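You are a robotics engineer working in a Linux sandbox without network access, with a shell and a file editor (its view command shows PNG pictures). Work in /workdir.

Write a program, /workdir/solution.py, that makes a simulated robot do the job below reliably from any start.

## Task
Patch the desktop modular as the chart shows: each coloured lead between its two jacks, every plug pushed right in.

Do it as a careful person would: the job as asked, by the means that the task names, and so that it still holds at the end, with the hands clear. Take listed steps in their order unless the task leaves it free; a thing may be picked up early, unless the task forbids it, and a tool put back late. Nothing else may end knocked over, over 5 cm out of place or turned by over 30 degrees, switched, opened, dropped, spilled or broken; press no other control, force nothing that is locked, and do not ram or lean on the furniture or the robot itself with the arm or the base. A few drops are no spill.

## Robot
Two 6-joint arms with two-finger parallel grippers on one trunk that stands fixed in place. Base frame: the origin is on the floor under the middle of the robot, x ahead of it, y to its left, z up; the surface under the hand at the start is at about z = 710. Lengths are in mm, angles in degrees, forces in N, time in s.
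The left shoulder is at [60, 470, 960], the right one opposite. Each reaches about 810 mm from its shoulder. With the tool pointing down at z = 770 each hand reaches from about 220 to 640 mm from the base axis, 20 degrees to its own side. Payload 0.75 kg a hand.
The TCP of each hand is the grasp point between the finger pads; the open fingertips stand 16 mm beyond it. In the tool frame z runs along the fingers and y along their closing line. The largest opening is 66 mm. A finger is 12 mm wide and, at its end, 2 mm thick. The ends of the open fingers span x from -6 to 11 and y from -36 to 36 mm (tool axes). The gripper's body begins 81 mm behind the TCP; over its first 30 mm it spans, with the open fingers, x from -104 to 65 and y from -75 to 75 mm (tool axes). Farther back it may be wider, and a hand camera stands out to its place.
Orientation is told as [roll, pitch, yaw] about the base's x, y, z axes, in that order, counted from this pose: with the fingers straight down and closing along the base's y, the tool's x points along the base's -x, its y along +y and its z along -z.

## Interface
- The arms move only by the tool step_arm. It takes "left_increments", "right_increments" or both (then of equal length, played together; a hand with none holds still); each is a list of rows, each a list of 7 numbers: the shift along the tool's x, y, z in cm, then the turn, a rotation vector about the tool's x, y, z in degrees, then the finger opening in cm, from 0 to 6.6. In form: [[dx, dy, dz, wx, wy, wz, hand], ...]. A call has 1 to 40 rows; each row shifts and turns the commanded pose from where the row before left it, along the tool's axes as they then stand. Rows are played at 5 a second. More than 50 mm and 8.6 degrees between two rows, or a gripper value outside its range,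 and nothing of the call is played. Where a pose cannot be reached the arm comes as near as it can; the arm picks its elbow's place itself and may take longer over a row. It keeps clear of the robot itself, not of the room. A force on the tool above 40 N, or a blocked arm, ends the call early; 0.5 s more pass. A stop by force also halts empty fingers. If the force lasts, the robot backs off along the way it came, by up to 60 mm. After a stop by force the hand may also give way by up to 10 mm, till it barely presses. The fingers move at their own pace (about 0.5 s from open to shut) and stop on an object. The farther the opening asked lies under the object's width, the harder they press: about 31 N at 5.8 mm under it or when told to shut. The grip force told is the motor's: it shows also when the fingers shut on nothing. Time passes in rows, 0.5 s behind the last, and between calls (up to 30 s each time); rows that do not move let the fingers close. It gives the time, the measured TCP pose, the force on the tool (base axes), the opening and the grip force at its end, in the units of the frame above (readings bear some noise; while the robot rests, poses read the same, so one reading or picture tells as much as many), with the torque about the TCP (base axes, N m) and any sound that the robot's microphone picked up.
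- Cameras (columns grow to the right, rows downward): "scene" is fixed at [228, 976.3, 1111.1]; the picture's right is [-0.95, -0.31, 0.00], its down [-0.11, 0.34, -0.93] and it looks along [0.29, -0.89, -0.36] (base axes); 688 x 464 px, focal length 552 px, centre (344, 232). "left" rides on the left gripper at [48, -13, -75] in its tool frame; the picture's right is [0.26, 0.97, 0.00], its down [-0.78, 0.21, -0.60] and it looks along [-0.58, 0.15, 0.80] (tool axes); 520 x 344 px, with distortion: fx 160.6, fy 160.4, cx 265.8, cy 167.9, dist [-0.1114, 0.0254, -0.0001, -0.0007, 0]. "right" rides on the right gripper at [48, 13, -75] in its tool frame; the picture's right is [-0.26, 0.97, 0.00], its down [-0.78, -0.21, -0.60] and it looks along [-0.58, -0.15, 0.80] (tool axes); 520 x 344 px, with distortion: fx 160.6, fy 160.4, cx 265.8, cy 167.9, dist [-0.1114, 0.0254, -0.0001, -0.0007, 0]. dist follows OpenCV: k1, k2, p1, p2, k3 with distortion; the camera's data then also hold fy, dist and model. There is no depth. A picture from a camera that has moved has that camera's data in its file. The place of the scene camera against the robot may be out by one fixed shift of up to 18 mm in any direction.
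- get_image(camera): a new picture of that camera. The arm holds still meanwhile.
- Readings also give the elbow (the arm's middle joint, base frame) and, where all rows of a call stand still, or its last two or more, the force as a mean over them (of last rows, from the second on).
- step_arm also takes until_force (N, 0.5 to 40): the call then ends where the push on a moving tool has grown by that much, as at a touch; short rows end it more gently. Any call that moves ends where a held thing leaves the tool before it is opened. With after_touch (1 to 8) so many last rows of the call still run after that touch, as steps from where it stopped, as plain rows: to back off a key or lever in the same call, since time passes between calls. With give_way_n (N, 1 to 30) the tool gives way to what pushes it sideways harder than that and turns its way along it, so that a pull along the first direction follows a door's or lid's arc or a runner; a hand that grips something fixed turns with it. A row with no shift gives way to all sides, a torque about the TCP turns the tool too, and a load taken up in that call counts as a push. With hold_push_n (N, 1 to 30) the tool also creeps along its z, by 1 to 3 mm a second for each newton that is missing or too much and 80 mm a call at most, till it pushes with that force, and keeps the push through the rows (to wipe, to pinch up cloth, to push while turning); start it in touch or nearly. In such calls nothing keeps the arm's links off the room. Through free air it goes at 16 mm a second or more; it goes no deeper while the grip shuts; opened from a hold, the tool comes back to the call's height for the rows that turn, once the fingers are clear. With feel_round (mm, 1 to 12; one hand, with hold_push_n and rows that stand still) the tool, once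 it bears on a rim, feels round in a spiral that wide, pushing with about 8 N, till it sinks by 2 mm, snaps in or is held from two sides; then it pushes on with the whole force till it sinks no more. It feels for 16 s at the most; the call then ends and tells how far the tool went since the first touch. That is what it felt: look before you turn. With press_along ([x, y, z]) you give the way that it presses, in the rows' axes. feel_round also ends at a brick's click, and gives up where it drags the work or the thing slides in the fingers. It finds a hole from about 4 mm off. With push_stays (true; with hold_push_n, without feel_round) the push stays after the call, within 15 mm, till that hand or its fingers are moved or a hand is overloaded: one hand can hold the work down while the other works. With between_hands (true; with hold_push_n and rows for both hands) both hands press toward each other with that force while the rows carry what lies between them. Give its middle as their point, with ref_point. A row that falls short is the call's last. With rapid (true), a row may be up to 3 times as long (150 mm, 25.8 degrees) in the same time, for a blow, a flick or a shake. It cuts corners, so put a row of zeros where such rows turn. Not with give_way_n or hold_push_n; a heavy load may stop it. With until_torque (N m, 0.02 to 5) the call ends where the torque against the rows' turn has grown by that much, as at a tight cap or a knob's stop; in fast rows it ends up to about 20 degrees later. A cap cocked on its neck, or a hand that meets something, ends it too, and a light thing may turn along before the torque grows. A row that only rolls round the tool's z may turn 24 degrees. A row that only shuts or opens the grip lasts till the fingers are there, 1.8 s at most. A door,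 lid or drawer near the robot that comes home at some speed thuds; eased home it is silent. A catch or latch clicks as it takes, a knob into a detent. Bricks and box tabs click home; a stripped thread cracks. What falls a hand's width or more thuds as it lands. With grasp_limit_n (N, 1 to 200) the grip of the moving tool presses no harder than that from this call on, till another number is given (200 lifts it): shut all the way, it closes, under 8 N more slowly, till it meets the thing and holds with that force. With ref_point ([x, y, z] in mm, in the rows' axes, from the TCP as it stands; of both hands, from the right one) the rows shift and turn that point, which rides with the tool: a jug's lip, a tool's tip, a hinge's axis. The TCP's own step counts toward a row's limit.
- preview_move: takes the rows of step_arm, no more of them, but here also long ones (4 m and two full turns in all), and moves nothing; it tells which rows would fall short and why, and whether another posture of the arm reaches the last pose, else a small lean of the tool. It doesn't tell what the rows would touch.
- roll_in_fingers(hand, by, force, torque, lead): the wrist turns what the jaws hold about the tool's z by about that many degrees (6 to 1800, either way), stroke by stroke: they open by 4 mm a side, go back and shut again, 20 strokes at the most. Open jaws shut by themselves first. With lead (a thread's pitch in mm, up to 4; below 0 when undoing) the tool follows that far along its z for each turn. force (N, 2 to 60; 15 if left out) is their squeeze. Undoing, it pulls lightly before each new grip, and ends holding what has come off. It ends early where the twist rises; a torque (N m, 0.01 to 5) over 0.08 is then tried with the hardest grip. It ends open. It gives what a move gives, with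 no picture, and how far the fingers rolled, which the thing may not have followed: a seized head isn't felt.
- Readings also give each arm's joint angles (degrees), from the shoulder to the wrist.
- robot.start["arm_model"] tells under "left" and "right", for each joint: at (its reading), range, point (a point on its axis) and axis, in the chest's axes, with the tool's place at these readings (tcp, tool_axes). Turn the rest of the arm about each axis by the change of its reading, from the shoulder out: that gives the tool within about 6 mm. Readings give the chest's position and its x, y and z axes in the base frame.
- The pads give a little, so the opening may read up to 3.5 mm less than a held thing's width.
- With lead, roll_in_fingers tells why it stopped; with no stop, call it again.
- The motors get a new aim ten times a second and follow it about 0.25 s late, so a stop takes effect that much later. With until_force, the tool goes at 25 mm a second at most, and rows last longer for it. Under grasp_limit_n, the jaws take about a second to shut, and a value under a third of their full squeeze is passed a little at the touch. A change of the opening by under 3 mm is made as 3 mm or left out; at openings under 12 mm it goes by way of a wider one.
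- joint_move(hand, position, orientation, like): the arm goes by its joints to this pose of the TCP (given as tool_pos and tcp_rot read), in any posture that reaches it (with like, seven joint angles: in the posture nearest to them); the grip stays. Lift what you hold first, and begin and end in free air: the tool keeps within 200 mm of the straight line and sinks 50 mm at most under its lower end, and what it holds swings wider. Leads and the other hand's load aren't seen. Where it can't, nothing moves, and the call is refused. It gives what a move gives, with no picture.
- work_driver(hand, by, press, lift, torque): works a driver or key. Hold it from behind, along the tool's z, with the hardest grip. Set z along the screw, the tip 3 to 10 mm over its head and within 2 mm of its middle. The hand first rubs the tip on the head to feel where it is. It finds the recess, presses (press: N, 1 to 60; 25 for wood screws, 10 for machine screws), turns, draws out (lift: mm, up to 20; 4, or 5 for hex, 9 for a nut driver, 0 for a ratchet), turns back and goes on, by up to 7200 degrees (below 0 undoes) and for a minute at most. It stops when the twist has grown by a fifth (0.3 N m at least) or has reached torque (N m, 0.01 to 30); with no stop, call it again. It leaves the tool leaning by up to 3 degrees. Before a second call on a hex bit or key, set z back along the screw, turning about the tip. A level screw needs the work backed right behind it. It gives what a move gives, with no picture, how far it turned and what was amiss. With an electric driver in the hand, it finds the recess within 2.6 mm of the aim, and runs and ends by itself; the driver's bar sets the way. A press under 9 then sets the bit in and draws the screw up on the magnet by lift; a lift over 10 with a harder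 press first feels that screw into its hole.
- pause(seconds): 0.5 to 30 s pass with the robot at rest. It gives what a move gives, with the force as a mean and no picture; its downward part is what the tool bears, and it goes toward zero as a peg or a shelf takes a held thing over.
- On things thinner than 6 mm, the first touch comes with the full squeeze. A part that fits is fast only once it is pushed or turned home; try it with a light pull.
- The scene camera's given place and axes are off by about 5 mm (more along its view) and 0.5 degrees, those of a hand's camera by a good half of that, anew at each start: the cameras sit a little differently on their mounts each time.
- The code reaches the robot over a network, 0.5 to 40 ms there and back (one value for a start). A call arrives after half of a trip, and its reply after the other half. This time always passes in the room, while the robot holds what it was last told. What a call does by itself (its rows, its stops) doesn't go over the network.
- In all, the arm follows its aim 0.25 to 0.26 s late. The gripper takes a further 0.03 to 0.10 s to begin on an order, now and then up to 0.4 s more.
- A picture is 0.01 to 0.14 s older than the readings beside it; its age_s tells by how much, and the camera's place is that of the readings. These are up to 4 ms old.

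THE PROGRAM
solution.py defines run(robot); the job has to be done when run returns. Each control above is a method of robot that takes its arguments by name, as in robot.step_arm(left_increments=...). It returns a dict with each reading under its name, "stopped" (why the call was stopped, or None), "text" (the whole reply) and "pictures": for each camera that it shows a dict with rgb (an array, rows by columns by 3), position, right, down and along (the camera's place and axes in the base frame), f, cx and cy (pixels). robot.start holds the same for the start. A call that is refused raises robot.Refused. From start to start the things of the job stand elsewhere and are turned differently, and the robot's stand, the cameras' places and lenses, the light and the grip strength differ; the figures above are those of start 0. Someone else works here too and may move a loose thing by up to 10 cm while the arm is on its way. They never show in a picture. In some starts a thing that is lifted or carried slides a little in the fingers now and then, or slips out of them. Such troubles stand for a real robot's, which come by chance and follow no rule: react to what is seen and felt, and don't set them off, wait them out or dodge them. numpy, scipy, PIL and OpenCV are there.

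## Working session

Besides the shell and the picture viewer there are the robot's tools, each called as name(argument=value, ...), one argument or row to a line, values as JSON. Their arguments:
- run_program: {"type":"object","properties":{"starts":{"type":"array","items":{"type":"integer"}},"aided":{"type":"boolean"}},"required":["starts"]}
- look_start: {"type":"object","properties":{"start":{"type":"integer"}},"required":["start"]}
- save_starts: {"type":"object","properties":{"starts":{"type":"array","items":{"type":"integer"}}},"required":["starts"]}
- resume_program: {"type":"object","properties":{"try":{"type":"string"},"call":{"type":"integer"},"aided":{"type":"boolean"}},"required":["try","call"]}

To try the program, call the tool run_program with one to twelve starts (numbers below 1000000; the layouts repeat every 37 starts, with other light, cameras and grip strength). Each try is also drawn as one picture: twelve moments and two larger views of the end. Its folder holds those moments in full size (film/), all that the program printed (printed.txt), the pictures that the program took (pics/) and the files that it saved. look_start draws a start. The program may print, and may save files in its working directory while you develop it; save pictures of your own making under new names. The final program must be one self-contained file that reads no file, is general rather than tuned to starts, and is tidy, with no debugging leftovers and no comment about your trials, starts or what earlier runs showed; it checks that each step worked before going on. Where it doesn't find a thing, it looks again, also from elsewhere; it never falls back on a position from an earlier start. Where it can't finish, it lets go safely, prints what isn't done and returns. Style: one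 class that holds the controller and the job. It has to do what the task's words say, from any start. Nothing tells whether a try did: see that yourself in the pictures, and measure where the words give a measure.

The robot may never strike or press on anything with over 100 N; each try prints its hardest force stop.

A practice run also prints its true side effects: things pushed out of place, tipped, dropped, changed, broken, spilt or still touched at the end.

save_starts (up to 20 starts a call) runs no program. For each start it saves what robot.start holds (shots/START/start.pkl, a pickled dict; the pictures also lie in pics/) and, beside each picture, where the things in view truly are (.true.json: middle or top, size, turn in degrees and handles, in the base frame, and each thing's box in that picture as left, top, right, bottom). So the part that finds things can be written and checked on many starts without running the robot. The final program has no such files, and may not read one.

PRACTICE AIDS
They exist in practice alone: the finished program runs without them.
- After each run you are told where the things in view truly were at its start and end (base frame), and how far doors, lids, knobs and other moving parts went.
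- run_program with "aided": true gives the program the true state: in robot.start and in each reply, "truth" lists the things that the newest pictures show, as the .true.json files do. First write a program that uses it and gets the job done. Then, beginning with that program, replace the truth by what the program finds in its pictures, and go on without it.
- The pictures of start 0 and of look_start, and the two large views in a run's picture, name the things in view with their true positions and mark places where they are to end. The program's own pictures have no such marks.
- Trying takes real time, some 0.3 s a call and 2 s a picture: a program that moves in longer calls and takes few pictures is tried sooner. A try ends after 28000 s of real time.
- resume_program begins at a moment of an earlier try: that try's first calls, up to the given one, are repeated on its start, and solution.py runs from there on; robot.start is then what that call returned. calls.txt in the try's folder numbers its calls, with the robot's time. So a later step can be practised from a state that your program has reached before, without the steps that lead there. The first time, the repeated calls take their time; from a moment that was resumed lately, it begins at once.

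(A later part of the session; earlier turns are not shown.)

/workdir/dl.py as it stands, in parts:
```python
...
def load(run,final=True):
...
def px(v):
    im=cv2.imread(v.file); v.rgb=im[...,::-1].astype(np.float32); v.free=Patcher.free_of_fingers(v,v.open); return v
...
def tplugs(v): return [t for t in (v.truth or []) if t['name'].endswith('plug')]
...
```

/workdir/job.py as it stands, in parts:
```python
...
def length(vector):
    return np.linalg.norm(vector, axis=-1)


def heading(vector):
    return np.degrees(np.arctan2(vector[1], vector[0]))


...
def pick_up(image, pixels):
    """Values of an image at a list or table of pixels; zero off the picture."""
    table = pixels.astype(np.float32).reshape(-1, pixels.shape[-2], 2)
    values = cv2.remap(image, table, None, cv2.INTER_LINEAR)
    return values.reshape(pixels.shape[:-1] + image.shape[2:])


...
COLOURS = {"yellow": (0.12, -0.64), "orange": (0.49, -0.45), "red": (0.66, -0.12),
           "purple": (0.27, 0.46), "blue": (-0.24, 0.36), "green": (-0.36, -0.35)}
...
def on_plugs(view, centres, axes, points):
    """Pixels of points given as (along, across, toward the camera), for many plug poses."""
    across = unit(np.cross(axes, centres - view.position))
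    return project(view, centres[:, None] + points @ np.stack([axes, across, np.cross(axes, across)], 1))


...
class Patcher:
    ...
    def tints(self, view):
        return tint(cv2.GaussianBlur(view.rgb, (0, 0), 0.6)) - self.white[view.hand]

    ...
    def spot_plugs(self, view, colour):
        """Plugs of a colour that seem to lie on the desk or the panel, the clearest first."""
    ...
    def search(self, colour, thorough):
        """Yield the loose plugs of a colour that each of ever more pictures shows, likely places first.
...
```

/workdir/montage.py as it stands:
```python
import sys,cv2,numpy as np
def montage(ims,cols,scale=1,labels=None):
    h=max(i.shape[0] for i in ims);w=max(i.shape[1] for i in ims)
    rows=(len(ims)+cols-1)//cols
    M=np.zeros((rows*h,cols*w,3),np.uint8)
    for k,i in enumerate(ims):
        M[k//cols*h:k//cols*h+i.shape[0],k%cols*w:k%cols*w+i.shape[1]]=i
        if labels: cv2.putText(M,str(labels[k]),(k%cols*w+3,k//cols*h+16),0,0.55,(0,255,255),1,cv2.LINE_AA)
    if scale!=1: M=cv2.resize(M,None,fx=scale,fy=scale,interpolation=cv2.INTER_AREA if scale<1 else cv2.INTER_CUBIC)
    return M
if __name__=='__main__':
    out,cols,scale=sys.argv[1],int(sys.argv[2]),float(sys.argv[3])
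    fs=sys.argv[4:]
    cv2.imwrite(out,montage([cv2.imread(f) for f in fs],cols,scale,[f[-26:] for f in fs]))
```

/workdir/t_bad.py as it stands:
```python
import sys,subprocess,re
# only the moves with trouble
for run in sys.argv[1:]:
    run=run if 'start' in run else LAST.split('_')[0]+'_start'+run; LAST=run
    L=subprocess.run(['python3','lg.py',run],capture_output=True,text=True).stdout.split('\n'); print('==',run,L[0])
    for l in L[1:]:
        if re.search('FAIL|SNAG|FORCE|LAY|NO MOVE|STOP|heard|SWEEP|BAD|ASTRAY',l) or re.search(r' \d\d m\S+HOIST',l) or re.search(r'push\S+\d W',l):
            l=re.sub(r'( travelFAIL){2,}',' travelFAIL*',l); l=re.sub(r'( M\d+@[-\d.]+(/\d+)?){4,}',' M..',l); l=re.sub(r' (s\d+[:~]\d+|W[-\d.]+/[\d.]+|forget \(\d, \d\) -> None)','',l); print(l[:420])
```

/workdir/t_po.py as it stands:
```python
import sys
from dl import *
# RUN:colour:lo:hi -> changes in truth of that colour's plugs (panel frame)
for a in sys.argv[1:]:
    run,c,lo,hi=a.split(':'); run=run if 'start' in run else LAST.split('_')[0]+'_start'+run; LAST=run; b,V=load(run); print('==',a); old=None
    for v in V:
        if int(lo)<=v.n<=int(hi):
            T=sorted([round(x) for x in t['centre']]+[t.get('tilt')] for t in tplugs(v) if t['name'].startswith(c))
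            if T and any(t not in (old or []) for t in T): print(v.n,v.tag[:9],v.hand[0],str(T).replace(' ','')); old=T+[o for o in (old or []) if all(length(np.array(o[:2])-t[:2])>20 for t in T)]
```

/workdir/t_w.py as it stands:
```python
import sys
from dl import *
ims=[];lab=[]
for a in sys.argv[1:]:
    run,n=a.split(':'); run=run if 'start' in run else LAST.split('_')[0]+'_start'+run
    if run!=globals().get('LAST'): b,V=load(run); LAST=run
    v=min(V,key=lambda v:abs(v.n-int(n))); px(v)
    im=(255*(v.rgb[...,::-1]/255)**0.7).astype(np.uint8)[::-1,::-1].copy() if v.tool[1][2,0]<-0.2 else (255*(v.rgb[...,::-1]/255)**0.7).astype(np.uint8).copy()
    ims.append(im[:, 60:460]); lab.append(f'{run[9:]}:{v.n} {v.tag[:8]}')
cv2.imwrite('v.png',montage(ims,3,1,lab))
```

View /workdir/v.png

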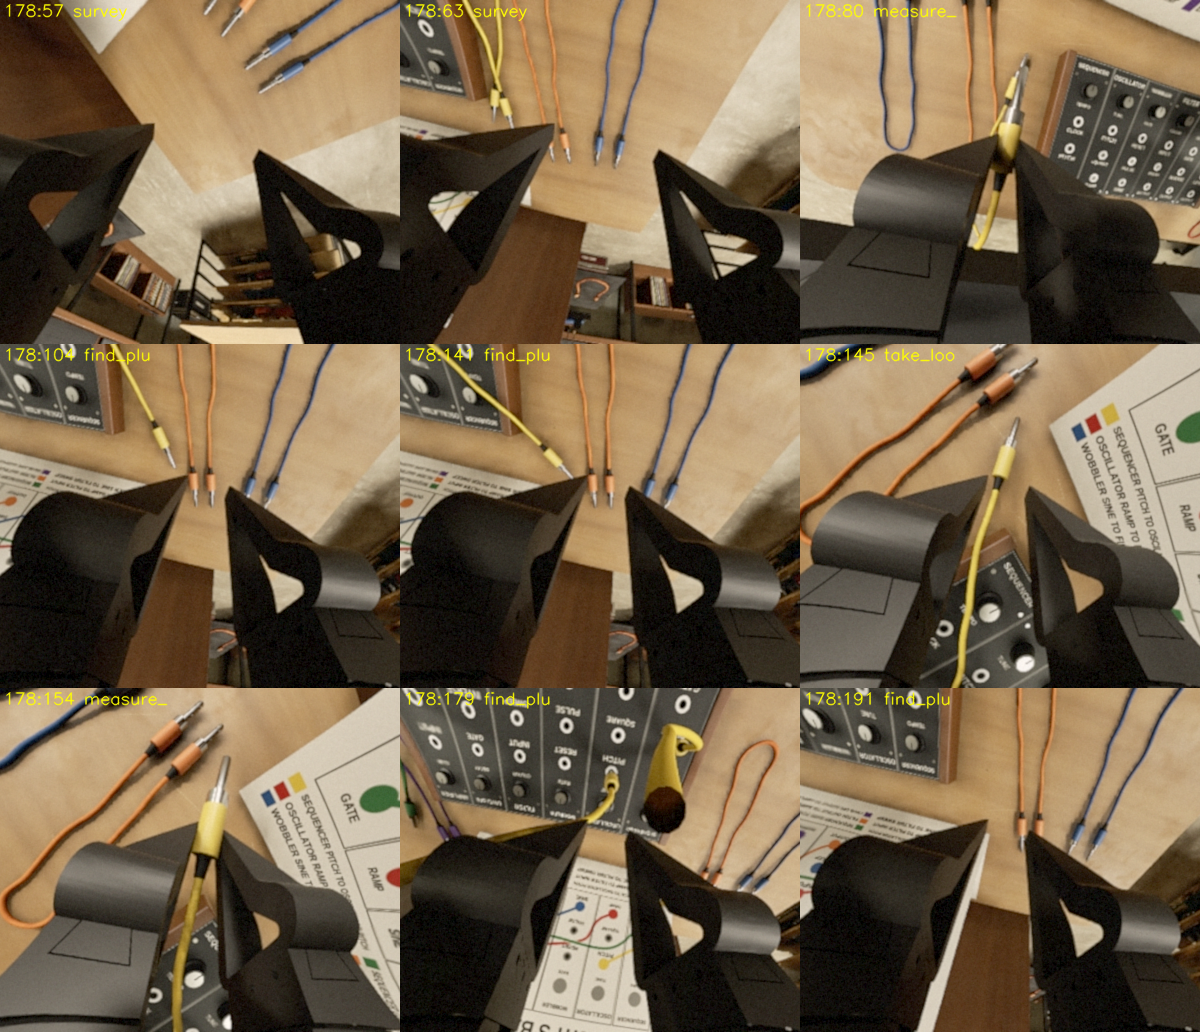

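```bash
cd /workdir && python3 t_bad.py 035_start169 172 173 174 177 180 181
```

```text
== 035_start169 P[416,50,745,2] 
241 red: R40 [418,-286 y-3] m1.3>30 C44,18 C44,18 inspect_hold LAY[417,-287,718] 
964 gre: L36 02 m1.5>02 strain13 strain16 guideFAIL(-1,7,-5) gripFAIL 
== 035_start172 P[418,103,742,-3] 
137 yel: L36 01 m1.6>01 M15@0.8/14 FORCE push28~24 W 
162 yel: L46 01 m0.7>01 M27@0.7/26 T1 SWEEP+-0[ 0.2 3.2 22.5] push30~25 W 
202 yel: L46 01 m0.7>01 M26@0.8/26 SWEEP-120[-19.7  3.4 23.4] FORCE push28~29 W 
230 yel: L46 01 m1.0>01 M26@0.8/25 T1 SWEEP+40[ 1.4 -0. 25. ] push31~28SNAP M27@0.6/26 
351 red: L36 51 m1.5>12 M12@0.8 width14.3 gripFAIL take_standingFAIL 
368 red: L54 51 m1.2>12 M18@0.9 pull-2:-6 T-1,-2,-0,-0,-0,-1 T-0,-0 enterFAIL C49,-0 inspect_hold T-4 M18@0.4 unseen W =12 
590 blu: L36 00 m1.4>22 M15@0.9/16 pull-4~-14 C37,1 inspect_hold T-0,-4 M21@0.6/16 seen push27:24 W =22 
660 blu: L46 22 m1.0>22 M26@0.8/26 T1 SWEEP+-20[ 5.7 1.8 25.2] push29~24 W 
701 blu: L46 22 m0.7>22 M26@0.9/26 SWEEP-180[-21.7 -9.2 21. ] push30~29 W 
729 blu: L46 22 m1.0>22 M27@0.8/27 T6 SWEEP+40[-7.3 -1.4 24.1] push29~27 W 
772 blu: L62 22 m0.7>22 M29@0.7/27 strain14 strain14 guideFAIL(3,4,0) SWEEP--120[10.  0.6 18. ] push32~10SNAP 
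847 ora: L45 [467,413 y24] m1.4>32 take_looseFAIL 
855 ora: L40 [495,420 y26] m1.3>32 width0.0 take_looseFAIL 
1083 gre: L36 51 m1.3>02 M16@0.7/15 pull1:-7 strain21 SNAG[408,-46,859] travelFAIL hoverFAIL enterFAIL travelFAIL* inspect_hold T-3 W =51 
1376 yel: L54 01 m-0.7>01 M26@0.9/25 SWEEP-90[-22.5  6.7 22.6] FORCE push29~27 W 
1405 yel: L54 01 m0.3>01 M29@0.8/26 T4 SWEEP+-100[-10.4 -0.4 25. ] push32~28 W 
1443 yel: L36 01 m1.0>01 M27@0.9/26 FORCE push28~26 W 
1466 yel: L54 01 m0.9>01 M27@0.8/26 width14.1 gripFAIL take_standingFAIL 
1482 yel: L54 01 m-0.4>01 M24@0.6/26 SWEEP-180[-19.4 -3.8 21.9] push31~27 W 
1511 yel: L46 01 m-0.5>01 M32@0.7/30 T2 SWEEP+-90[18.1 -0.5 20.7] width13.3 push33~27 W 
1551 yel: L54 01 m-0.8>01 M32@0.8/30 SWEEP-90[-20.9  5.6 21. ] width14.6 FORCE push37~29 W 
1579 yel: L54 01 m-1.1>01 M30@0.5/30 T3 STOP:nd): the held thing left the tool; the commanded pose i SWEEP+-0[14.5 -1.2 26.6] push32~27 W 
1617 yel: L46 01 m-1.5>01 M32@0.9/30 SWEEP-70[-24.2  3.  22.4] width13.7 push38~30ASTRAY W 
1645 yel: L54 01 m0.8>01 M30@0.7/30 push32~27 W 
1666 yel: L54 01 m0.5>01 M31@0.7/30 FORCE push31~22 W 
1691 yel: L54 01 m0.5>01 M30@0.7/30 width14.4 FORCE push41:23 W 
1718 yel: L54 01 m0.4>01 M32@0.8/30 FORCE push33~25 W M.. inspect 
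== 035_start173 P[344,5,744,6] 
178 yel: L36 01 m1.5>01 M15@0.9/15 push29:24 W 
219 yel: L62 01 m0.8>01 M26@0.9/26 T2 SWEEP+-0[ 3.7 -1.7 29.2] push33:28 W 
264 yel: L46 01 m0.4>01 M26@0.7/26 SWEEP-100[-17.5  7.  27.5] push30~30 W 
289 yel: L54 01 m0.8>01 M26@0.8/26 T2 SWEEP+40[ 1.1 1.3 25.3] push30~27 W 
327 yel: L62 01 m0.8>01 M26@0.7/26 SWEEP--120[-18.6 -0.2 19.1] push30~27 W 
359 yel: L62 01 m0.6>01 M29@0.8/26 T3 SWEEP+-100[ 8.5 -2.1 22.4] width13.0 push33:6SNAP M32@0.7/30 
574 blu: L45 [651,290 y1] m1.2>00HOIST C46,1 heard thud OOR C45,2 hoist[386,347] T-2 W =00 
788 ora: L33 [424,-8,755 y-90] m0.6>00HOIST take_looseFAIL 
811 ora: R40 [467,21,749 y14] m0.1>50HOIST C40,0 strain37 SNAG[439,13,816] travelFAIL hoist[] SNAG travelFAIL* LAY[464,16,758] 
844 ora: R45 [470,18,744 y23 r10] m0.0>50HOIST C44,-0 strain32 SNAG[452,12,814] travelFAIL hoist[] SNAG travelFAIL* LAY[462,16,753] 
874 ora: R45 [469,21,744 y25 r10] m-0.2>50HOIST C44,-1 strain37 SNAG[452,10,819] travelFAIL hoist[] SNAG travelFAIL* LAY[462,15,757] 
905 ora: R45 [494,21,728 y31 r19] m-0.3>50HOIST C44,-1 strain27 SNAG[478,10,799] travelFAIL hoist[] SNAG travelFAIL* LAY[489,20,752] 
935 ora: R45 [492,19,728 y37] m-0.4>50HOIST C43,0 STOP:and): the held thing left the tool; the commanded pose  heard thud SNAG[476,11,811] travelFAIL hoist[] SNAG LAY[488,22,788] 
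961 ora: R40 [514,-77,726 y-2 r10] m0.6>50HOIST C42,1 strain19 SNAG[493,-75,797] travelFAIL hoist[] SNAG LAY[513,-78,744] 
987 ora: R45 [510,-71,723 y2] m0.3>50HOIST C42,1 strain18 SNAG[488,-72,799] travelFAIL hoist[] SNAG travelFAIL* LAY[508,-72,743] 
1060 ora: R33 [515,-324 y-54] m0.9>32 take_looseFAIL 
1170 gre: R40 [430,-351 y-47 r10] m1.0>40 C44,-0 T2,1,1,1,1,0,0 T-1 enterFAIL C23,-1 inspect_hold hoverFAIL enterFAIL C23,-1 inspect_hold T-4 W =52 
== 035_start174 P[408,108,744,5] 
93 yel: L45 [429,420 y28] m1.4>10 C52,8 C52,7 inspect_hold LAY[468,368,734] 
162 yel: L36 01 m1.6>01 M18@0.8/17 push29:21 W 
183 yel: L46 01 m0.7>01 M27@0.8/26 T2 STOP:nd): the held thing left the tool; the commanded pose i SWEEP+-0[ 4.5 -1.8 23.7] push31~25 W 
222 yel: L46 01 m0.6>01 M26@0.7/26 SWEEP-120[-18.5  7.3 27. ] push31~29 W 
249 yel: L46 01 m1.0>01 M26@0.9/26 T2 SWEEP+40[ 6.5 -2. 26.6] push29~28 W 
287 yel: L62 01 m0.8>01 M26@1.0/26 SWEEP--120[-23.9 -2.7 21.5] push32~11SNAP M32@0.9/30 
360 red: R45 [428,-277 y21] m1.4>30 FORCE width5.5 take_looseFAIL 
453 red: R36 30 m1.5>30 M5@0.0 width0.0 gripFAIL 
467 red: R36 30 m1.4>30 M18@-0.1 width0.0 gripFAIL 
480 red: L54 12 m1.6>00HOIST M18@0.9 pull0:-3 C54,-0 hoist[456,435] T0,-3 W =00 
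901 ora: L33 [440,456 y73] m0.9>41 C35,-2 T-1,-1,-1,-1,0,0,0,-0 enterFAIL C34,-2 inspect_hold T-2 W =41 
1068 ora: L54 32 m1.5>32 strain27 SNAG[444,-94,862] strain16 FORCE SNAG[448,-96,863] strain18 SNAG[450,-97,863] strain21 SNAG[455,-98,863] M10@0.9/10 push31~12SNAP M30@0.5/30 
1121 ora: R36 50 m1.5>50 M19@0.8/18 push29~22 W 
1150 ora: R46 50 m0.5>50 M26@0.9/26 T1 SWEEP+-0[ 1.2 -1.7 25.3] push30~27 W 
1190 ora: R54 50 m0.5>50 M26@0.8/27 SWEEP-170[-21.4  0.3 24.6] push31:14SNAP M30@0.3/30 
1305 gre: L36 51 m1.5>02 M14@0.8/13 pull-3~-9 T-2,-2,-2,-2,-2,-2,-3 T-4 enterFAIL C12,-2 inspect_hold T-2 M18@0.0/11 unseen W =02 
== 035_start177 P[452,-111,742,4] 
422 blu: R36 02 m1.5>31 M13@0.9/15 pull-7~-8 T0,0,0,0,0,0,0,0 enterFAIL C27,-0 inspect_hold T-4 M7@0.0/16 unseen W =31 
766 gre: R40 [539,-488 y-64] m1.2>40 C40,-12 C40,-11(p0.4 m0.9 e0.8) inspect_hold LAY[540,-443,712] 
800 gre: R33 [597,-453 y-56] m0.9>40 C34,-8 strain14 strain16 guideFAIL(-4,8,1) enterFAIL C36,-7 inspect_hold T1,-0 T2,1,2,0 T1,1 enterFAIL C36,-7 inspect_hold T-1,0,0,0,-0,0,0,0 enterFAIL C27,-9 inspect_hold T-3 W =41 
984 gre: R36 41 m1.5>02 M15@0.8/14 pull-1~-8 T-1,-2,-2,-1,-2,-2,-2,-2 enterFAIL C29,-1 inspect_hold T-3 M6@0.0/14 unseen W =02 
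== 035_start180 P[401,-47,746,4] 
213 red: R45 [411,-399 y21] m1.4>30 C35,16 C46,18 inspect_hold LAY[421,-394,716] 
245 red: R33 [426,-388 y-63] m0.9>30 C16,11 C16,11 inspect_hold LAY[421,-354,714] 
275 red: R33 [408,-373 y-80] m0.6>30 C21,8 C20,8 inspect_hold LAY[421,-318,717] 
717 ora: R46 02 m1.1>50 M18@0.9/17 strain12 strain17 guideFAIL(-1,-3,-6) gripFAIL take_standingFAIL 
869 gre: R33 [398,-376 y-71] m0.9>40 C44,4 C44,3 inspect_hold T-4 T-4,-5,-4,-5,-5,-5,-5 enterFAIL C38,2 inspect_hold T-2 T-3 W =40 
1091 pur: R33 [456,-329 y-22] m1.1>42 C34,1 T-2 M18@0.8/14 seen push26:23 W =42 
1158 pur: R62 42 m1.0>42 M24@0.9/24 T2 SWEEP+-20[ 2.7 -2.7 20.6] push31:11SNAP M.. inspect 
== 035_start181 P[487,-85,744,0] OOR 
61 yel: L45 [584,179 y0] m1.4>01HOIST take_looseFAIL 
72 yel: L40 [583,179 y0] m0.9>01HOIST take_looseFAIL 
83 yel: L33 [583,178 y0] m0.3>01HOIST take_looseFAIL 
94 yel: L45 [582,177 y0] m-0.1>01HOIST take_looseFAIL 
107 yel: L40 [584,138 y1 r-19] m-0.5>01HOIST FORCE take_looseFAIL 
153 yel: L33 [522,218 y37] m0.9>10 C38,-2 T-2,1,1,1,-1 M16@0.8/15 seen push20~22 W =10 
935 gre: R54 40 m1.1>40 M18@0.6/15 strain13 strain24 guideFAIL(-8,-2,-12) gripFAIL 
```

```bash
cd /workdir && grep -n "(0, 1)\[" runs/035_start176/log.txt | cut -c1-200; sed -n '/^1[78][0-9] /p' runs/035_start176/log.txt | cut -c1-330;  tail -32 runs/035_start176/log.txt | cut -c1-160; cat t_z.py
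```

```text
45:149  measure_standing (0, 1)[(766, 0)] -> (21.27, 0.60)
53:167  measure_standing (0, 1)[(766, 0)] -> (18.27, 0.80)
58:187  measure_standing (0, 1)[(757, 1)] -> (27.50, 0.59)
606:1722  measure_standing (0, 1)[(759, 0)] -> (23.50, 0.83)
618:1728  measure_standing (0, 1)[(759, 0)] -> (28.50, 0.25)
622:1735  measure_standing (0, 1)[(759, 0)] -> (26.00, 0.82)
625:1740  measure_standing (0, 1)[(759, 0)] -> (29.00, 0.76)
172  close_on 12.5 tilt 35.9 pad [-1.4 -0.   7.4] -> 12.50
172  grip_standing  -> [417.6 206.7 742.7]
181    heard snap
181  slide 37 19:1(0.7,-0.5) 20:5(0.9,-0.5) 20~7(0.9,-0.8) 21~10(0.5,-0.2) 24~13(-0.4,-0.1) 27:11(-0.3,-0.7) 28:14(0.2,-0.7) 29:17(0.5,-0.7) 30~24(0.4,-0.6) SNAP
187  measure_standing (0, 1)[(757, 1)] -> (27.50, 0.59)
188 ==== red  t 523 cpu 25 rss 323
1687 ==== orange  t 5306 cpu 124 rss 531
1687  plan_move  -> grasp(right tilt 36 (5, 0) m 1.0) to (5, 0)
1695  measure_standing (5, 0)[(764, 0)] -> (20.95, 0.89)
1699  close_on 11.8 tilt 36.3 pad [ 0.7 -0.   8.5] -> 11.80
1699  grip_standing  -> [ 446.5 -101.7  743.1]
1708    heard snap
1708  slide 37 21:1(0.4,-0.4) 21~7(0.5,-0.5) 26~10(0.4,0.3) 27:7(0.4,-0.5) 27~12(0.7,-0.3) 28~15(0.6,-0.6) 28~18(0.6,-0.7) 29~20(0.6,-0.7) 32~23(0.2,-0.1) SNAP
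1714  measure_standing (5, 0)[(754, 0)] -> (30.50, 0.55)
1722  measure_standing (0, 1)[(759, 0)] -> (23.50, 0.83)
1722  measure_standing (1, 2)[] -> (31.50, 0.86)
1722  measure_standing (4, 0)[(754, 0)] -> (32.50, 0.79)
1722  measure_standing (3, 1)[(754, 0)] -> (30.00, 0.79)
1722  measure_standing (5, 1)[(754, 0)] -> (23.50, 0.72)
1722  measure_standing (4, 2)[(754, 0)] -> (31.00, 0.95)
1722  measure_standing (3, 0)[] -> (32.50, 0.45)
1722  measure_standing (0, 2)[(754, 0)] -> (31.00, 0.88)
1722  measure_standing (5, 0)[(754, 0)] -> (29.00, 0.76)
1722  measure_standing (2, 2)[(754, 0)] -> (31.50, 0.71)
1722  measure_standing (1, 0)[(754, 0)] -> (28.00, 0.26)
1722  measure_standing (3, 2)[(754, 0)] -> (31.50, 0.90)
1728  measure_standing (0, 1)[(759, 0)] -> (28.50, 0.25)
1728  measure_standing (5, 1)[(754, 0)] -> (29.50, 0.81)
1728  measure_standing (3, 0)[] -> (28.00, 0.50)
1728  measure_standing (1, 0)[(754, 0)] -> (33.50, 0.48)
1735  measure_standing (0, 1)[(759, 0)] -> (26.00, 0.82)
1735  measure_standing (3, 0)[] -> (33.00, 0.71)
1735  measure_standing (1, 0)[(754, 0)] -> (26.00, 0.64)
1740  measure_standing (0, 1)[(759, 0)] -> (29.00, 0.76)
1740  measure_standing (1, 0)[(754, 0)] -> (31.00, 0.88)
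1740  inspect  -> None
BAD yellow (0, 1) [415.0, 209.0, 759.0] 0
TRUE OK 9 believed 12
import sys
from dl import *
# RUN:n:JK -> zoom on the foot of a standing plug
ims=[];lab=[]
for a in sys.argv[1:]:
    run,n,j=a.split(':'); run=run if 'start' in run else LAST.split('_')[0]+'_start'+run
    if run!=globals().get('LAST'): b,V=load(run); LAST=run; ST=b.log['states']
    v=min((v for v in V if v.n>=int(n)),key=lambda v:v.n); px(v); b.panel=ST[min([k for k in ST if k>=v.n] or [max(ST)])]['panel']; J=(int(j[0]),int(j[1]))
    m=b.sight_jack(v,J); P=(b.jack_place(J) if m is None else m)+[0,0,8]
    z=unit(P-v.position); x=unit(np.cross(z,UP)); y=np.cross(z,x); s=np.linspace(-25,25,240)
    g=P+s[None,:,None]*x+s[:,None,None]*y
    im=pick_up(v.rgb,project(v,g))[...,::-1]; ims.append((255*(np.clip(im,0,255)/255)**0.65).astype(np.uint8).copy())
    T=[t['centre'][2] for t in tplugs(v) if length((np.array(t['centre'])-b.jack_place(J))[:2])<30]
    lab.append(f'{run[9:]}:{v.n} {j} z{T[0] if T else 0:.0f} d{length(P-v.position):.0f}')
cv2.imwrite('v.png',montage(ims,5,1,lab))
```

```bash
cd /workdir && cat > t_snap.py <<'E'
import re,glob,collections,numpy as np
S=[];M=collections.defaultdict(list)
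for f in sorted(glob.glob('runs/03[45]_start*/log.txt')):
    L=open(f).read().split('\n'); run=f[5:8]+'_'+f.split('start')[1][:3]; jack=None
    for i,l in enumerate(L):
        m=re.search(r'plan_move .* to \((\d), (\d)\)',l)
        if m: jack=f'({m[1]}, {m[2]})'
        if ' slide 37' in l and 'SNAP' in l:
            st=re.findall(r'(-?\d+)[:~](-?\d+)\(',l)
            z=None
            for k in L[i+1:]:
                m=re.search(r'measure_standing '+re.escape(jack)+r'\[\((\d+)',k)
                if m: z=int(m[1]); break
            S.append((max(int(x[1]) for x in st),int(st[-1][0])-int(st[-2][0]) if len(st)>1 else 9,z,run,l.split()[0],jack))
        m=re.search(r'^(\d+)  measure_standing \(\d, \d\)\[\((\d+), \d+\)\] -> \(([\d.]+), ([-\d.]+)',l)
        if m:
            prev=[k for k in L[max(i-8,0):i] if 'plan_move' in k or 'slide' in k or 'measure_st' in k or 'enter_j' in k]
            nxt=L[i+1] if i+1<len(L) else ''
            kind='far' if prev and prev[-1].startswith(m[1]+' ') and 'measure' in prev[-1] or nxt.startswith(m[1]+'  measure') else 'post' if prev and 'SNAP' in prev[-1] else 'face' if prev and 'plan_move' in prev[-1] else 'other'
            M[kind].append((784-int(m[2]),float(m[3]),float(m[4])))
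for lo,hi in ((0,12),(12,16),(16,20),(20,23),(23,26),(26,40)):
    s=[x for x in S if lo<=x[0]<hi]; print(lo,hi,len(s),collections.Counter(x[2] for x in s))
print([x for x in S if x[2] and x[2]>754])
for k,v in M.items():
    v=np.array(v); print(k,len(v),'clearness pct',np.percentile(v[:,2],[10,25,50,75]).round(2))
    for lo,hi in ((.3,.5),(.5,.65),(.65,.8),(.8,2)):
        for name,sel in (('home',v[:,0]>=29),('stall',(v[:,0]>=24)&(v[:,0]<29))):
            w=v[sel&(v[:,2]>=lo)&(v[:,2]<hi)]; e=w[:,1]-w[:,0]
            if len(w): print('  ',lo,name,len(w),'err',np.percentile(e,[0,10,50,90,100]).round(1))
E
python3 t_snap.py
```

```text
0 12 94 Counter({754: 59, None: 21, 755: 13, 756: 1})
12 16 96 Counter({754: 67, None: 20, 755: 9})
16 20 51 Counter({754: 37, None: 11, 755: 2, 756: 1})
20 23 16 Counter({754: 8, None: 6, 755: 2})
23 26 10 Counter({754: 7, 759: 1, None: 1, 757: 1})
26 40 2 Counter({754: 1, 758: 1})
[(10, 5, 755, '034_112', '165', '(0, 1)'), (18, 6, 756, '034_112', '523', '(5, 0)'), (18, 2, 755, '034_112', '1111', '(3, 1)'), (14, 3, 755, '034_115', '125', '(1, 0)'), (12, 2, 755, '034_115', '684', '(3, 2)'), (7, 2, 755, '034_117', '211', '(4, 2)'), (21, 3, 755, '034_117', '302', '(1, 0)'), (9, 1, 755, '034_117', '1488', '(2, 2)'), (10, 0, 755, '034_120', '193', '(1, 0)'), (9, 6, 755, '034_120', '391', '(0, 2)'), (13, 1, 755, '034_120', '1149', '(3, 1)'), (15, 3, 755, '034_120', '1167', '(2, 2)'), (16, 3, 755, '034_120', '1460', '(5, 1)'), (14, 10, 755, '034_122', '174', '(1, 0)'), (11, 4, 755, '034_122', '350', '(4, 2)'), (9, 4, 755, '034_122', '1437', '(2, 2)'), (9, 3, 755, '034_123', '175', '(0, 1)'), (15, 6, 755, '034_123', '306', '(4, 2)'), (8, 2, 755, '034_123', '468', '(0, 2)'), (12, 3, 755, '034_123', '728', '(5, 0)'), (5, 0, 756, '034_130', '895',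 '(3, 2)'), (15, 8, 755, '034_133', '516', '(4, 0)'), (20, 4, 755, '034_133', '541', '(0, 2)'), (11, 4, 755, '034_133', '692', '(3, 1)'), (15, 3, 755, '034_133', '715', '(2, 2)'), (8, 2, 755, '034_145', '165', '(4, 2)'), (24, 1, 759, '034_145', '496', '(0, 2)'), (9, 4, 755, '034_145', '820', '(5, 0)'), (7, 1, 755, '034_145', '1257', '(3, 1)'), (28, 2, 758, '035_172', '263', '(0, 1)'), (24, 1, 757, '035_176', '181', '(0, 1)')]
other 140 clearness pct [0.   0.   0.25 0.63]
   0.3 home 1 err [4. 4. 4. 4. 4.]
   0.3 stall 1 err [-1. -1. -1. -1. -1.]
   0.5 home 3 err [0.  0.6 3.  4.6 5. ]
   0.5 stall 1 err [-1. -1. -1. -1. -1.]
   0.65 home 2 err [-3.  -2.2  1.   4.2  5. ]
   0.65 stall 2 err [-2.  -1.8 -0.8  0.3  0.5]
   0.8 home 3 err [0.5 0.6 1.  2.6 3. ]
   0.8 stall 2 err [0.  0.2 1.  1.8 2. ]
face 423 clearness pct [0.6  0.74 0.83 0.89]
   0.3 stall 1 err [1.5 1.5 1.5 1.5 1.5]
   0.5 home 1 err [0. 0. 0. 0. 0.]
   0.5 stall 4 err [-1.5 -1.1 -0.1  0.7  1. ]
   0.65 home 5 err [-0.5 -0.1  1.   1.5  1.5]
   0.65 stall 10 err [-7.7 -0.8  0.5  2.   2. ]
   0.8 home 2 err [1.5 1.5 1.5 1.5 1.5]
   0.8 stall 23 err [-0.5 -0.5  0.5  1.9  3. ]
far 277 clearness pct [0.37 0.61 0.75 0.85]
   0.3 home 31 err [-7.  -4.   1.   3.5  5. ]
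   0.3 stall 2 err [-2.  -1.8 -0.8  0.3  0.5]
   0.5 home 24 err [-6.5 -4.  -1.5  4.8  5. ]
   0.65 home 88 err [-7.  -7.   0.5  3.   6. ]
   0.65 stall 5 err [-1.5 -0.9  2.   3.4  4. ]
   0.8 home 100 err [-4.5 -0.5  1.   2.   5. ]
   0.8 stall 5 err [-1.5 -1.3  1.   1.   1. ]
post 105 clearness pct [0.34 0.47 0.58 0.7 ]
   0.3 home 26 err [-0.5 -0.5  0.5  1.5  2.5]
   0.5 home 29 err [-0.5  0.   1.   1.5  5. ]
   0.5 stall 2 err [0.5 0.6 0.8 1.  1. ]
   0.65 home 34 err [-0.5  0.   0.5  1.5  2. ]
   0.8 home 7 err [-0.5 -0.2  0.5  0.9  1.5]
```

```bash
cd /workdir && cat dl.py; cat > t_tint.py <<'E'
from dl import *
import glob
for run in sorted(glob.glob('runs/03[45]_start*')):
    run=run[5:]; b,V=load(run); out=collections.defaultdict(list); held=collections.defaultdict(list)
    for v in V:
        if v.tag in('survey','find_plugs') and v.n<900:
            T=[t for t in tplugs(v) if t['centre'][2]<719 and t['name'].split()[0] in('yellow','orange')]
            if not T: continue
            px(v); ti=b.tints(v)
            for c in {t['name'].split()[0] for t in T}:
                for p in b.spot_plugs(v,c):
                    t=min(tplugs(v),key=lambda t:length(np.array(t['centre'])[:2]-p.centre[:2]))
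                    if length(np.array(t['centre'])[:2]-p.centre[:2])<30:
                        pts=on_plugs(v,p.centre[None],p.axis[None],np.array([(s,x,6.5) for s in np.linspace(-25,-2,8) for x in(-2,0,2)]))
                        out[t['name'].split()[0]+'>'+c[0]].append([*np.median(pick_up(ti,pts)[0],0),p.score,p.parts[0]])
            del v.rgb
    print(run[9:],b.white['left'].round(2),' '.join(f'{k[0]}{k[-2:]} n{len(x)} {np.median(x,0).round(2).tolist()} s{np.min(x,0)[2]:.2f}-{np.max(x,0)[2]:.2f}' for k,x in sorted(out.items())),flush=True)
E
time python3 t_tint.py
```

```text
import pickle,cv2,numpy as np,glob,sys
from job import *
from montage import montage
np.set_printoptions(suppress=True,linewidth=200,precision=2)
def load(run,final=True):
    run=f'runs/{run}' if not run.startswith('runs') else run
    L=pickle.load(open(run+'/log.pkl','rb')); b=Patcher.__new__(Patcher); b.panel=L['panel']; b.errors=L['errors']; b.chart=L['chart']; b.plugged={}; b.calls=L['calls']; b.log=L; b.white=L.get('white',{}); b.standing={}; b.seated=set()
    V=[]
    F=sorted([f for f in glob.glob(run+'/pics/*.png') if 'scene' not in f and not f.split('/')[-1].startswith('000')],key=lambda f:int(f.split('/')[-1].split('_')[0])); F=F[len(F)-len(L['views']):]
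    for d,f in zip(L['views'],F):
        v=SimpleNamespace(**d); v.file=f; V.append(v); assert v.hand in f
        if final: b.place_camera(v,b.errors[v.hand])
    return b,V
def px(v):
    im=cv2.imread(v.file); v.rgb=im[...,::-1].astype(np.float32); v.free=Patcher.free_of_fingers(v,v.open); return v
def show(v,gamma=0.8):
    im=(255*(px(v).rgb[...,::-1]/255)**gamma).astype(np.uint8).copy()
    cs,_=cv2.findContours((v.free<0.5).astype(np.uint8),cv2.RETR_LIST,cv2.CHAIN_APPROX_NONE); cv2.drawContours(im,cs,-1,(255,0,255),1); return im
def tplugs(v): return [t for t in (v.truth or []) if t['name'].endswith('plug')]
def scatter(x,y,c=None,w=270,h=190,yl=None,title=''):
    im=np.full((h,w,3),255,np.uint8); x=np.array(x,float); y=np.array(y,float); yl=yl or (y.min()-1e-6,y.max()+1e-6)
    X=lambda a:int(8+(a-x.min())/(np.ptp(x)+1e-9)*(w-16)); Y=lambda a:int(h-8-(a-yl[0])/(yl[1]-yl[0])*(h-16))
    cv2.line(im,(0,Y(0)),(w,Y(0)),(200,200,200)); cv2.line(im,(X(0),0),(X(0),h),(200,200,200)); cv2.rectangle(im,(0,0),(w-1,h-1),(0,0,0))
    for i in range(len(x)): cv2.circle(im,(X(x[i]),Y(y[i])),2,(0,0,220) if c is not None and c[i]>0 else (220,0,0),-1)
    cv2.putText(im,f'{title} x {x.min():.2f}..{x.max():.2f} y {yl[0]:.1f}..{yl[1]:.1f}',(3,12),0,0.38,(0,0,0),1,cv2.LINE_AA); return im
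112 [ 0.03 -0.03] o>o n11 [0.41, -0.45, 1.4, 0.59] s1.15-1.83 y>y n8 [0.06, -0.52, 1.47, 0.62] s1.12-1.72
115 [ 0.03 -0.03] o>o n15 [0.48, -0.43, 1.31, 0.53] s1.08-1.51 y>o n2 [0.59, -0.65, 0.9, 0.51] s0.89-0.91 y>y n7 [0.07, -0.56, 1.55, 0.64] s1.08-1.57
117 [ 0.04 -0.12] o>o n18 [0.4, -0.4, 1.35, 0.5] s0.91-1.68 y>o n3 [0.58, -0.57, 0.91, 0.44] s0.89-0.92 y>y n8 [0.06, -0.49, 1.33, 0.48] s1.15-1.69
119 [ 0.12 -0.14] o>o n7 [0.37, -0.36, 1.29, 0.45] s1.03-1.70 y>y n12 [0.03, -0.55, 1.51, 0.56] s1.34-1.71
120 [ 0.06 -0.12] o>o n19 [0.45, -0.43, 1.5, 0.6] s1.09-1.74 y>y n9 [0.06, -0.57, 1.43, 0.53] s1.30-1.60
122 [-0.01 -0.07] o>o n18 [0.44, -0.43, 1.36, 0.51] s1.02-1.72 y>y n8 [0.11, -0.57, 1.43, 0.58] s1.26-1.57
123 [ 0.03 -0.04] o>o n17 [0.44, -0.43, 1.26, 0.5] s0.96-1.67 y>o n2 [0.56, -0.54, 0.86, 0.37] s0.86-0.87 y>y n11 [0.08, -0.59, 1.42, 0.6] s1.13-1.64
125 [ 0.02 -0.09] o>o n11 [0.43, -0.43, 1.36, 0.57] s0.98-1.54 y>y n7 [0.07, -0.48, 1.39, 0.46] s1.06-1.61
126 [ 0.03 -0.06] b>o n2 [0.41, -0.48, 0.94, 0.41] s0.88-0.99 o>o n4 [0.42, -0.43, 1.07, 0.39] s0.93-1.11 y>y n8 [0.05, -0.49, 1.33, 0.52] s1.03-1.60
130 [ 0.01 -0.06] o>o n26 [0.52, -0.5, 1.55, 0.76] s1.29-2.05 y>o n2 [0.52, -0.68, 0.93, 0.36] s0.92-0.95 y>y n19 [0.09, -0.58, 1.41, 0.64] s0.92-1.62
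133 [ 0.01 -0.09] o>o n16 [0.4, -0.39, 1.35, 0.49] s0.87-1.52 y>y n7 [0.06, -0.48, 1.25, 0.46] s1.03-1.69
145 [ 0.05 -0.11] o>o n17 [0.47, -0.45, 1.42, 0.56] s0.87-1.63 y>o n3 [0.52, -0.57, 0.9, 0.33] s0.86-0.98 y>y n9 [0.07, -0.6, 1.28, 0.52] s1.07-1.67
168 [ 0.06 -0.05] o>o n7 [0.4, -0.39, 1.08, 0.44] s0.90-1.42 o>y n2 [0.27, -0.63, 0.95, 0.39] s0.87-1.04 y>o n2 [0.44, -0.36, 0.87, 0.41] s0.86-0.87 y>y n16 [0.06, -0.53, 1.28, 0.52] s1.02-1.54
169 [ 0.04 -0.08] o>o n5 [0.39, -0.48, 1.25, 0.45] s1.17-1.31 o>y n1 [0.16, -0.57, 0.86, 0.35] s0.86-0.86 y>y n7 [0.02, -0.39, 1.3, 0.36] s1.15-1.53
172 [ 0.03 -0.08] o>o n21 [0.48, -0.4, 1.51, 0.6] s1.17-1.78 y>y n8 [0.09, -0.58, 1.41, 0.58] s1.11-1.63
173 [ 0.07 -0.08] b>o n2 [0.49, -0.53, 1.18, 0.59] s1.16-1.20 o>o n7 [0.49, -0.45, 1.42, 0.57] s1.16-1.57 y>y n8 [0.05, -0.53, 1.49, 0.58] s1.13-1.69
174 [ 0.02 -0.09] o>o n16 [0.47, -0.39, 1.25, 0.58] s0.97-1.61 y>y n11 [0.1, -0.61, 1.46, 0.59] s0.90-1.66
176 [ 0.06 -0.14] o>o n5 [0.38, -0.37, 1.21, 0.5] s0.93-1.54 y>y n12 [0.06, -0.58, 1.27, 0.47] s0.93-1.70
177 [-0.02 -0.04] b>o n1 [0.53, -0.44, 0.97, 0.35] s0.97-0.97 o>o n20 [0.45, -0.42, 1.55, 0.64] s0.97-1.84 y>y n9 [0.09, -0.58, 1.36, 0.54] s0.90-1.57
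178 [ 0.05 -0.14] o>o n9 [0.45, -0.42, 1.26, 0.53] s0.93-1.32 y>o n3 [0.54, -0.52, 0.95, 0.5] s0.95-0.95 y>y n9 [0.07, -0.54, 1.25, 0.49] s1.04-1.48
179 [ 0.05 -0.12] o>o n18 [0.48, -0.37, 1.39, 0.46] s1.15-1.65 y>y n15 [0.07, -0.55, 1.27, 0.52] s1.12-1.60
180 [ 0.11 -0.12] o>o n14 [0.49, -0.42, 1.4, 0.52] s1.13-1.77 y>y n8 [0.07, -0.57, 1.45, 0.52] s1.26-1.63
181 [ 0.03 -0.1 ] o>o n37 [0.46, -0.42, 1.52, 0.58] s1.25-1.75 y>y n29 [0.06, -0.57, 1.4, 0.55] s1.08-1.71
183 [ 0.06 -0.09] o>o n14 [0.45, -0.42, 1.35, 0.54] s1.18-1.56 y>y n8 [0.04, -0.58, 1.57, 0.64] s1.40-1.72
real	2m27.448s
user	3m39.271s
sys	0m11.422s
```

```bash
cd /workdir && cat > t_tint2.py <<'E'
from dl import *
import glob
R=collections.defaultdict(list)
for run in sorted(glob.glob('runs/03[45]_start*')):
    run=run[5:]; b,V=load(run)
    for v in V:
        if v.tag=='measure_hold' and v.hold and hasattr(v,'colour') and v.open>10:
            px(v); ti=b.tints(v); h=v.hold
            pts=on_plugs(v,(v.tool[1]@h.centre+v.tool[0])[None],(v.tool[1]@h.axis)[None],np.array([(s,x,6.5) for s in np.linspace(-22,-4,8) for x in(-2,0,2)]))
            t=np.median(pick_up(ti,pts)[0],0); d={c:length(t-COLOURS[c]) for c in COLOURS}; best=min(d,key=d.get)
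            R[v.colour].append(t)
            if best!=v.colour or d[best]>0.33: print(run[9:],v.n,v.colour,best,t,round(d[best],2),round(d[v.colour],2))
            del v.rgb
for c,x in R.items(): print(c,len(x),np.percentile(x,[1,10,50,90,99],axis=0).T.round(2).tolist())
E
time python3 t_tint2.py | tail -60
```

```text
115 1140 red red [ 1.   -0.12] 0.34 0.34
117 475 red red [ 1.12 -0.13] 0.46 0.46
119 869 red red [ 1.03 -0.11] 0.37 0.37
120 890 orange orange [ 0.86 -0.5 ] 0.37 0.37
123 1135 red red [ 1.09 -0.08] 0.43 0.43
123 1328 red red [ 1.08 -0.11] 0.42 0.42
125 1013 red red [ 1.25 -0.11] 0.59 0.59
125 1075 red red [ 1.27 -0.06] 0.61 0.61
126 385 purple purple [ 0.14 -0.03] 0.51 0.51
126 1516 red red [ 1.13 -0.09] 0.47 0.47
126 1532 red red [ 1.32 -0.07] 0.66 0.66
126 1536 red red [ 1.26 -0.09] 0.6 0.6
126 1538 red red [ 1.24 -0.11] 0.58 0.58
126 1736 red red [ 1.09 -0.11] 0.43 0.43
126 1815 red red [ 1.2  -0.04] 0.55 0.55
130 1593 red red [ 1.16 -0.08] 0.5 0.5
145 929 red red [ 1.3  -0.08] 0.64 0.64
169 214 red red [ 1.03 -0.1 ] 0.37 0.37
172 428 red red [0.99 0.02] 0.36 0.36
173 416 red red [ 1.  -0.1] 0.34 0.34
174 511 red red [1.06 0.  ] 0.42 0.42
174 551 red red [ 1.1  -0.03] 0.44 0.44
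177 194 red red [ 1.04 -0.1 ] 0.38 0.38
177 787 green green [-0.08 -0.09] 0.38 0.38
177 1041 green green [-0.71 -0.59] 0.42 0.42
178 450 red red [ 1.04 -0.09] 0.38 0.38
178 622 red red [ 1.22 -0.07] 0.57 0.57
178 1100 orange orange [ 0.82 -0.49] 0.34 0.34
179 633 red red [ 1.05 -0.1 ] 0.39 0.39
179 716 red red [ 1.13 -0.04] 0.47 0.47
180 261 red red [ 1.09 -0.12] 0.43 0.43
180 264 red red [ 1.12 -0.12] 0.46 0.46
180 289 red red [ 1.07 -0.12] 0.41 0.41
180 292 red red [ 1.07 -0.12] 0.41 0.41
181 712 orange orange [ 0.73 -0.7 ] 0.34 0.34
183 274 red red [ 0.99 -0.05] 0.33 0.33
183 1459 green green [-0.61 -0.62] 0.37 0.37
yellow 105 [[0.04, 0.08, 0.12, 0.19, 0.31], [-0.87, -0.81, -0.69, -0.57, -0.49]]
purple 86 [[0.13, 0.18, 0.28, 0.33, 0.37], [0.2, 0.35, 0.51, 0.59, 0.63]]
orange 150 [[0.31, 0.44, 0.58, 0.67, 0.79], [-0.65, -0.58, -0.48, -0.37, -0.3]]
green 125 [[-0.61, -0.52, -0.44, -0.28, -0.19], [-0.58, -0.48, -0.41, -0.29, -0.18]]
red 131 [[0.37, 0.53, 0.85, 1.1, 1.29], [-0.12, -0.11, -0.08, -0.05, 0.01]]
blue 100 [[-0.47, -0.4, -0.32, -0.24, -0.18], [0.32, 0.39, 0.47, 0.53, 0.57]]
real	0m13.705s
user	0m12.064s
sys	0m0.945s
```

```bash
cd /workdir && cat > t_tint3.py <<'E'
from dl import *
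import glob
for run in sorted(glob.glob('runs/03[45]_start*')):
    run=run[5:]; b,V=load(run); o=collections.defaultdict(list)
    for v in V:
        if v.tag=='measure_hold' and v.hold and getattr(v,'colour','') in('yellow','orange') and v.open>10:
            px(v); ti=b.tints(v); h=v.hold
            pts=on_plugs(v,(v.tool[1]@h.centre+v.tool[0])[None],(v.tool[1]@h.axis)[None],np.array([(s,x,6.5) for s in np.linspace(-22,-4,8) for x in(-2,0,2)]))
            t=np.median(pick_up(ti,pts)[0],0); o[v.colour].append((round(heading(np.array([t[0],t[1],0.]))),v.n))
            del v.rgb
    print(run[9:],{c:[a for a,n in x][:14] for c,x in o.items()})
E
python3 t_tint3.py; python3 t_w.py 035_start168:174 168:178 168:180 168:188 168:191 168:923; python3 t_po.py 035_start168:yellow:100:260 168:orange:60:260
```

```text
112 {'yellow': [-82, -78, -81], 'orange': [-43, -39, -39, -39]}
115 {'yellow': [-80, -76, -80], 'orange': [-40, -28, -34]}
117 {'yellow': [-83, -80, -82], 'orange': [-43, -40, -41, -43, -44, -41, -40]}
119 {'yellow': [-83, -78, -84], 'orange': [-32, -40, -40]}
120 {'yellow': [-80, -77, -81], 'orange': [-39, -38, -38, -43, -37, -42, -31]}
122 {'yellow': [-78, -75, -78], 'orange': [-32, -33, -37, -30, -52, -52, -50, -50, -49]}
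123 {'yellow': [-73, -76, -82, -82, -82], 'orange': [-40, -40, -34, -42]}
125 {'yellow': [-81, -78, -80], 'orange': [-31, -39, -36, -45, -42]}
126 {'yellow': [-84, -80, -83, -83, -83, -80], 'orange': [-45, -41, -40, -42, -42, -42]}
130 {'yellow': [-81, -78, -77, -80, -82, -80, -81, -78, -82], 'orange': [-39, -39, -43, -44]}
133 {'yellow': [-82, -79, -82], 'orange': [-41, -37, -38, -40, -43]}
145 {'yellow': [-82, -80, -82], 'orange': [-41, -40, -41, -41, -41, -46, -43, -43]}
168 {'yellow': [-80, -77, -78, -66, -69], 'orange': [-44, -45, -47, -38, -44, -44, -35, -36, -42, -41, -38, -41, -40, -38]}
169 {'yellow': [-80, -83, -85, -85], 'orange': [-43, -43, -51]}
172 {'yellow': [-81, -77, -79], 'orange': [-36, -35, -40]}
173 {'yellow': [-84, -83, -81, -83], 'orange': [-44, -43, -43, -41, -37, -44, -43, -45, -52, -49, -46]}
174 {'yellow': [-80, -77, -77, -80, -78], 'orange': [-43, -38, -40, -42, -43]}
176 {'yellow': [-81, -78, -81], 'orange': [-39, -28, -39, -36, -37, -41, -38, -34, -34, -37, -33]}
177 {'yellow': [-79, -80, -77, -80], 'orange': [-34, -38, -37, -42]}
178 {'yellow': [-78, -69, -75, -75, -82, -81], 'orange': [-40, -40, -37, -46, -41, -31]}
179 {'yellow': [-82, -79, -78, -78, -80, -79, -78, -77, -76, -81, -78], 'orange': [-37, -40, -41]}
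180 {'yellow': [-81, -79, -77, -80], 'orange': [-31, -39, -37, -41]}
181 {'yellow': [-78, -72, -81], 'orange': [-42, -39, -43, -44]}
183 {'yellow': [-84, -79, -79, -85, -86, -84], 'orange': [-30, -34, -49, -53]}
== 035_start168:yellow:100:260
111 find_plug l [[413,154,766,1],[459,262,718,87]]
131 find_plug l [[413,154,766,0],[459,261,717,86]]
149 measure_h l [[406,393,906,93],[610,404,717,90]]
152 enter_jac l [[412,155,807,2],[647,346,718,83]]
174 find_plug l [[412,154,767,1],[649,344,718,82]]
189 measure_h l [[413,154,767,1],[645,340,760,62]]
193 measure_h l [[413,154,767,1],[504,307,863,59]]
199 enter_jac l [[413,153,767,1],[418,78,792,38]]
205 deliver l [[413,71,769,54],[414,153,767,1]]
219 deliver l [[352,49,751,77],[414,153,767,1]]
239  l [[319,82,732,60],[413,154,754,0]]
== 168:orange:60:260
61 survey l [[635,307,717,90],[649,270,717,90]]
86 measure_h l [[636,307,717,90],[653,269,717,90]]
90 measure_h l [[636,307,717,90],[653,270,717,90]]
152 enter_jac l [[637,307,717,90],[653,270,717,90]]
189 measure_h l [[635,308,773,90],[654,269,717,90]]
193 measure_h l [[493,276,878,89],[549,258,717,90]]
199 enter_jac l [[459,97,807,3],[560,245,717,90]]
205 deliver l [[462,96,773,2],[560,245,717,90]]
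219 deliver l [[461,96,754,1],[571,252,717,90]]
239  l [[461,96,754,0],[572,252,717,90]]
```

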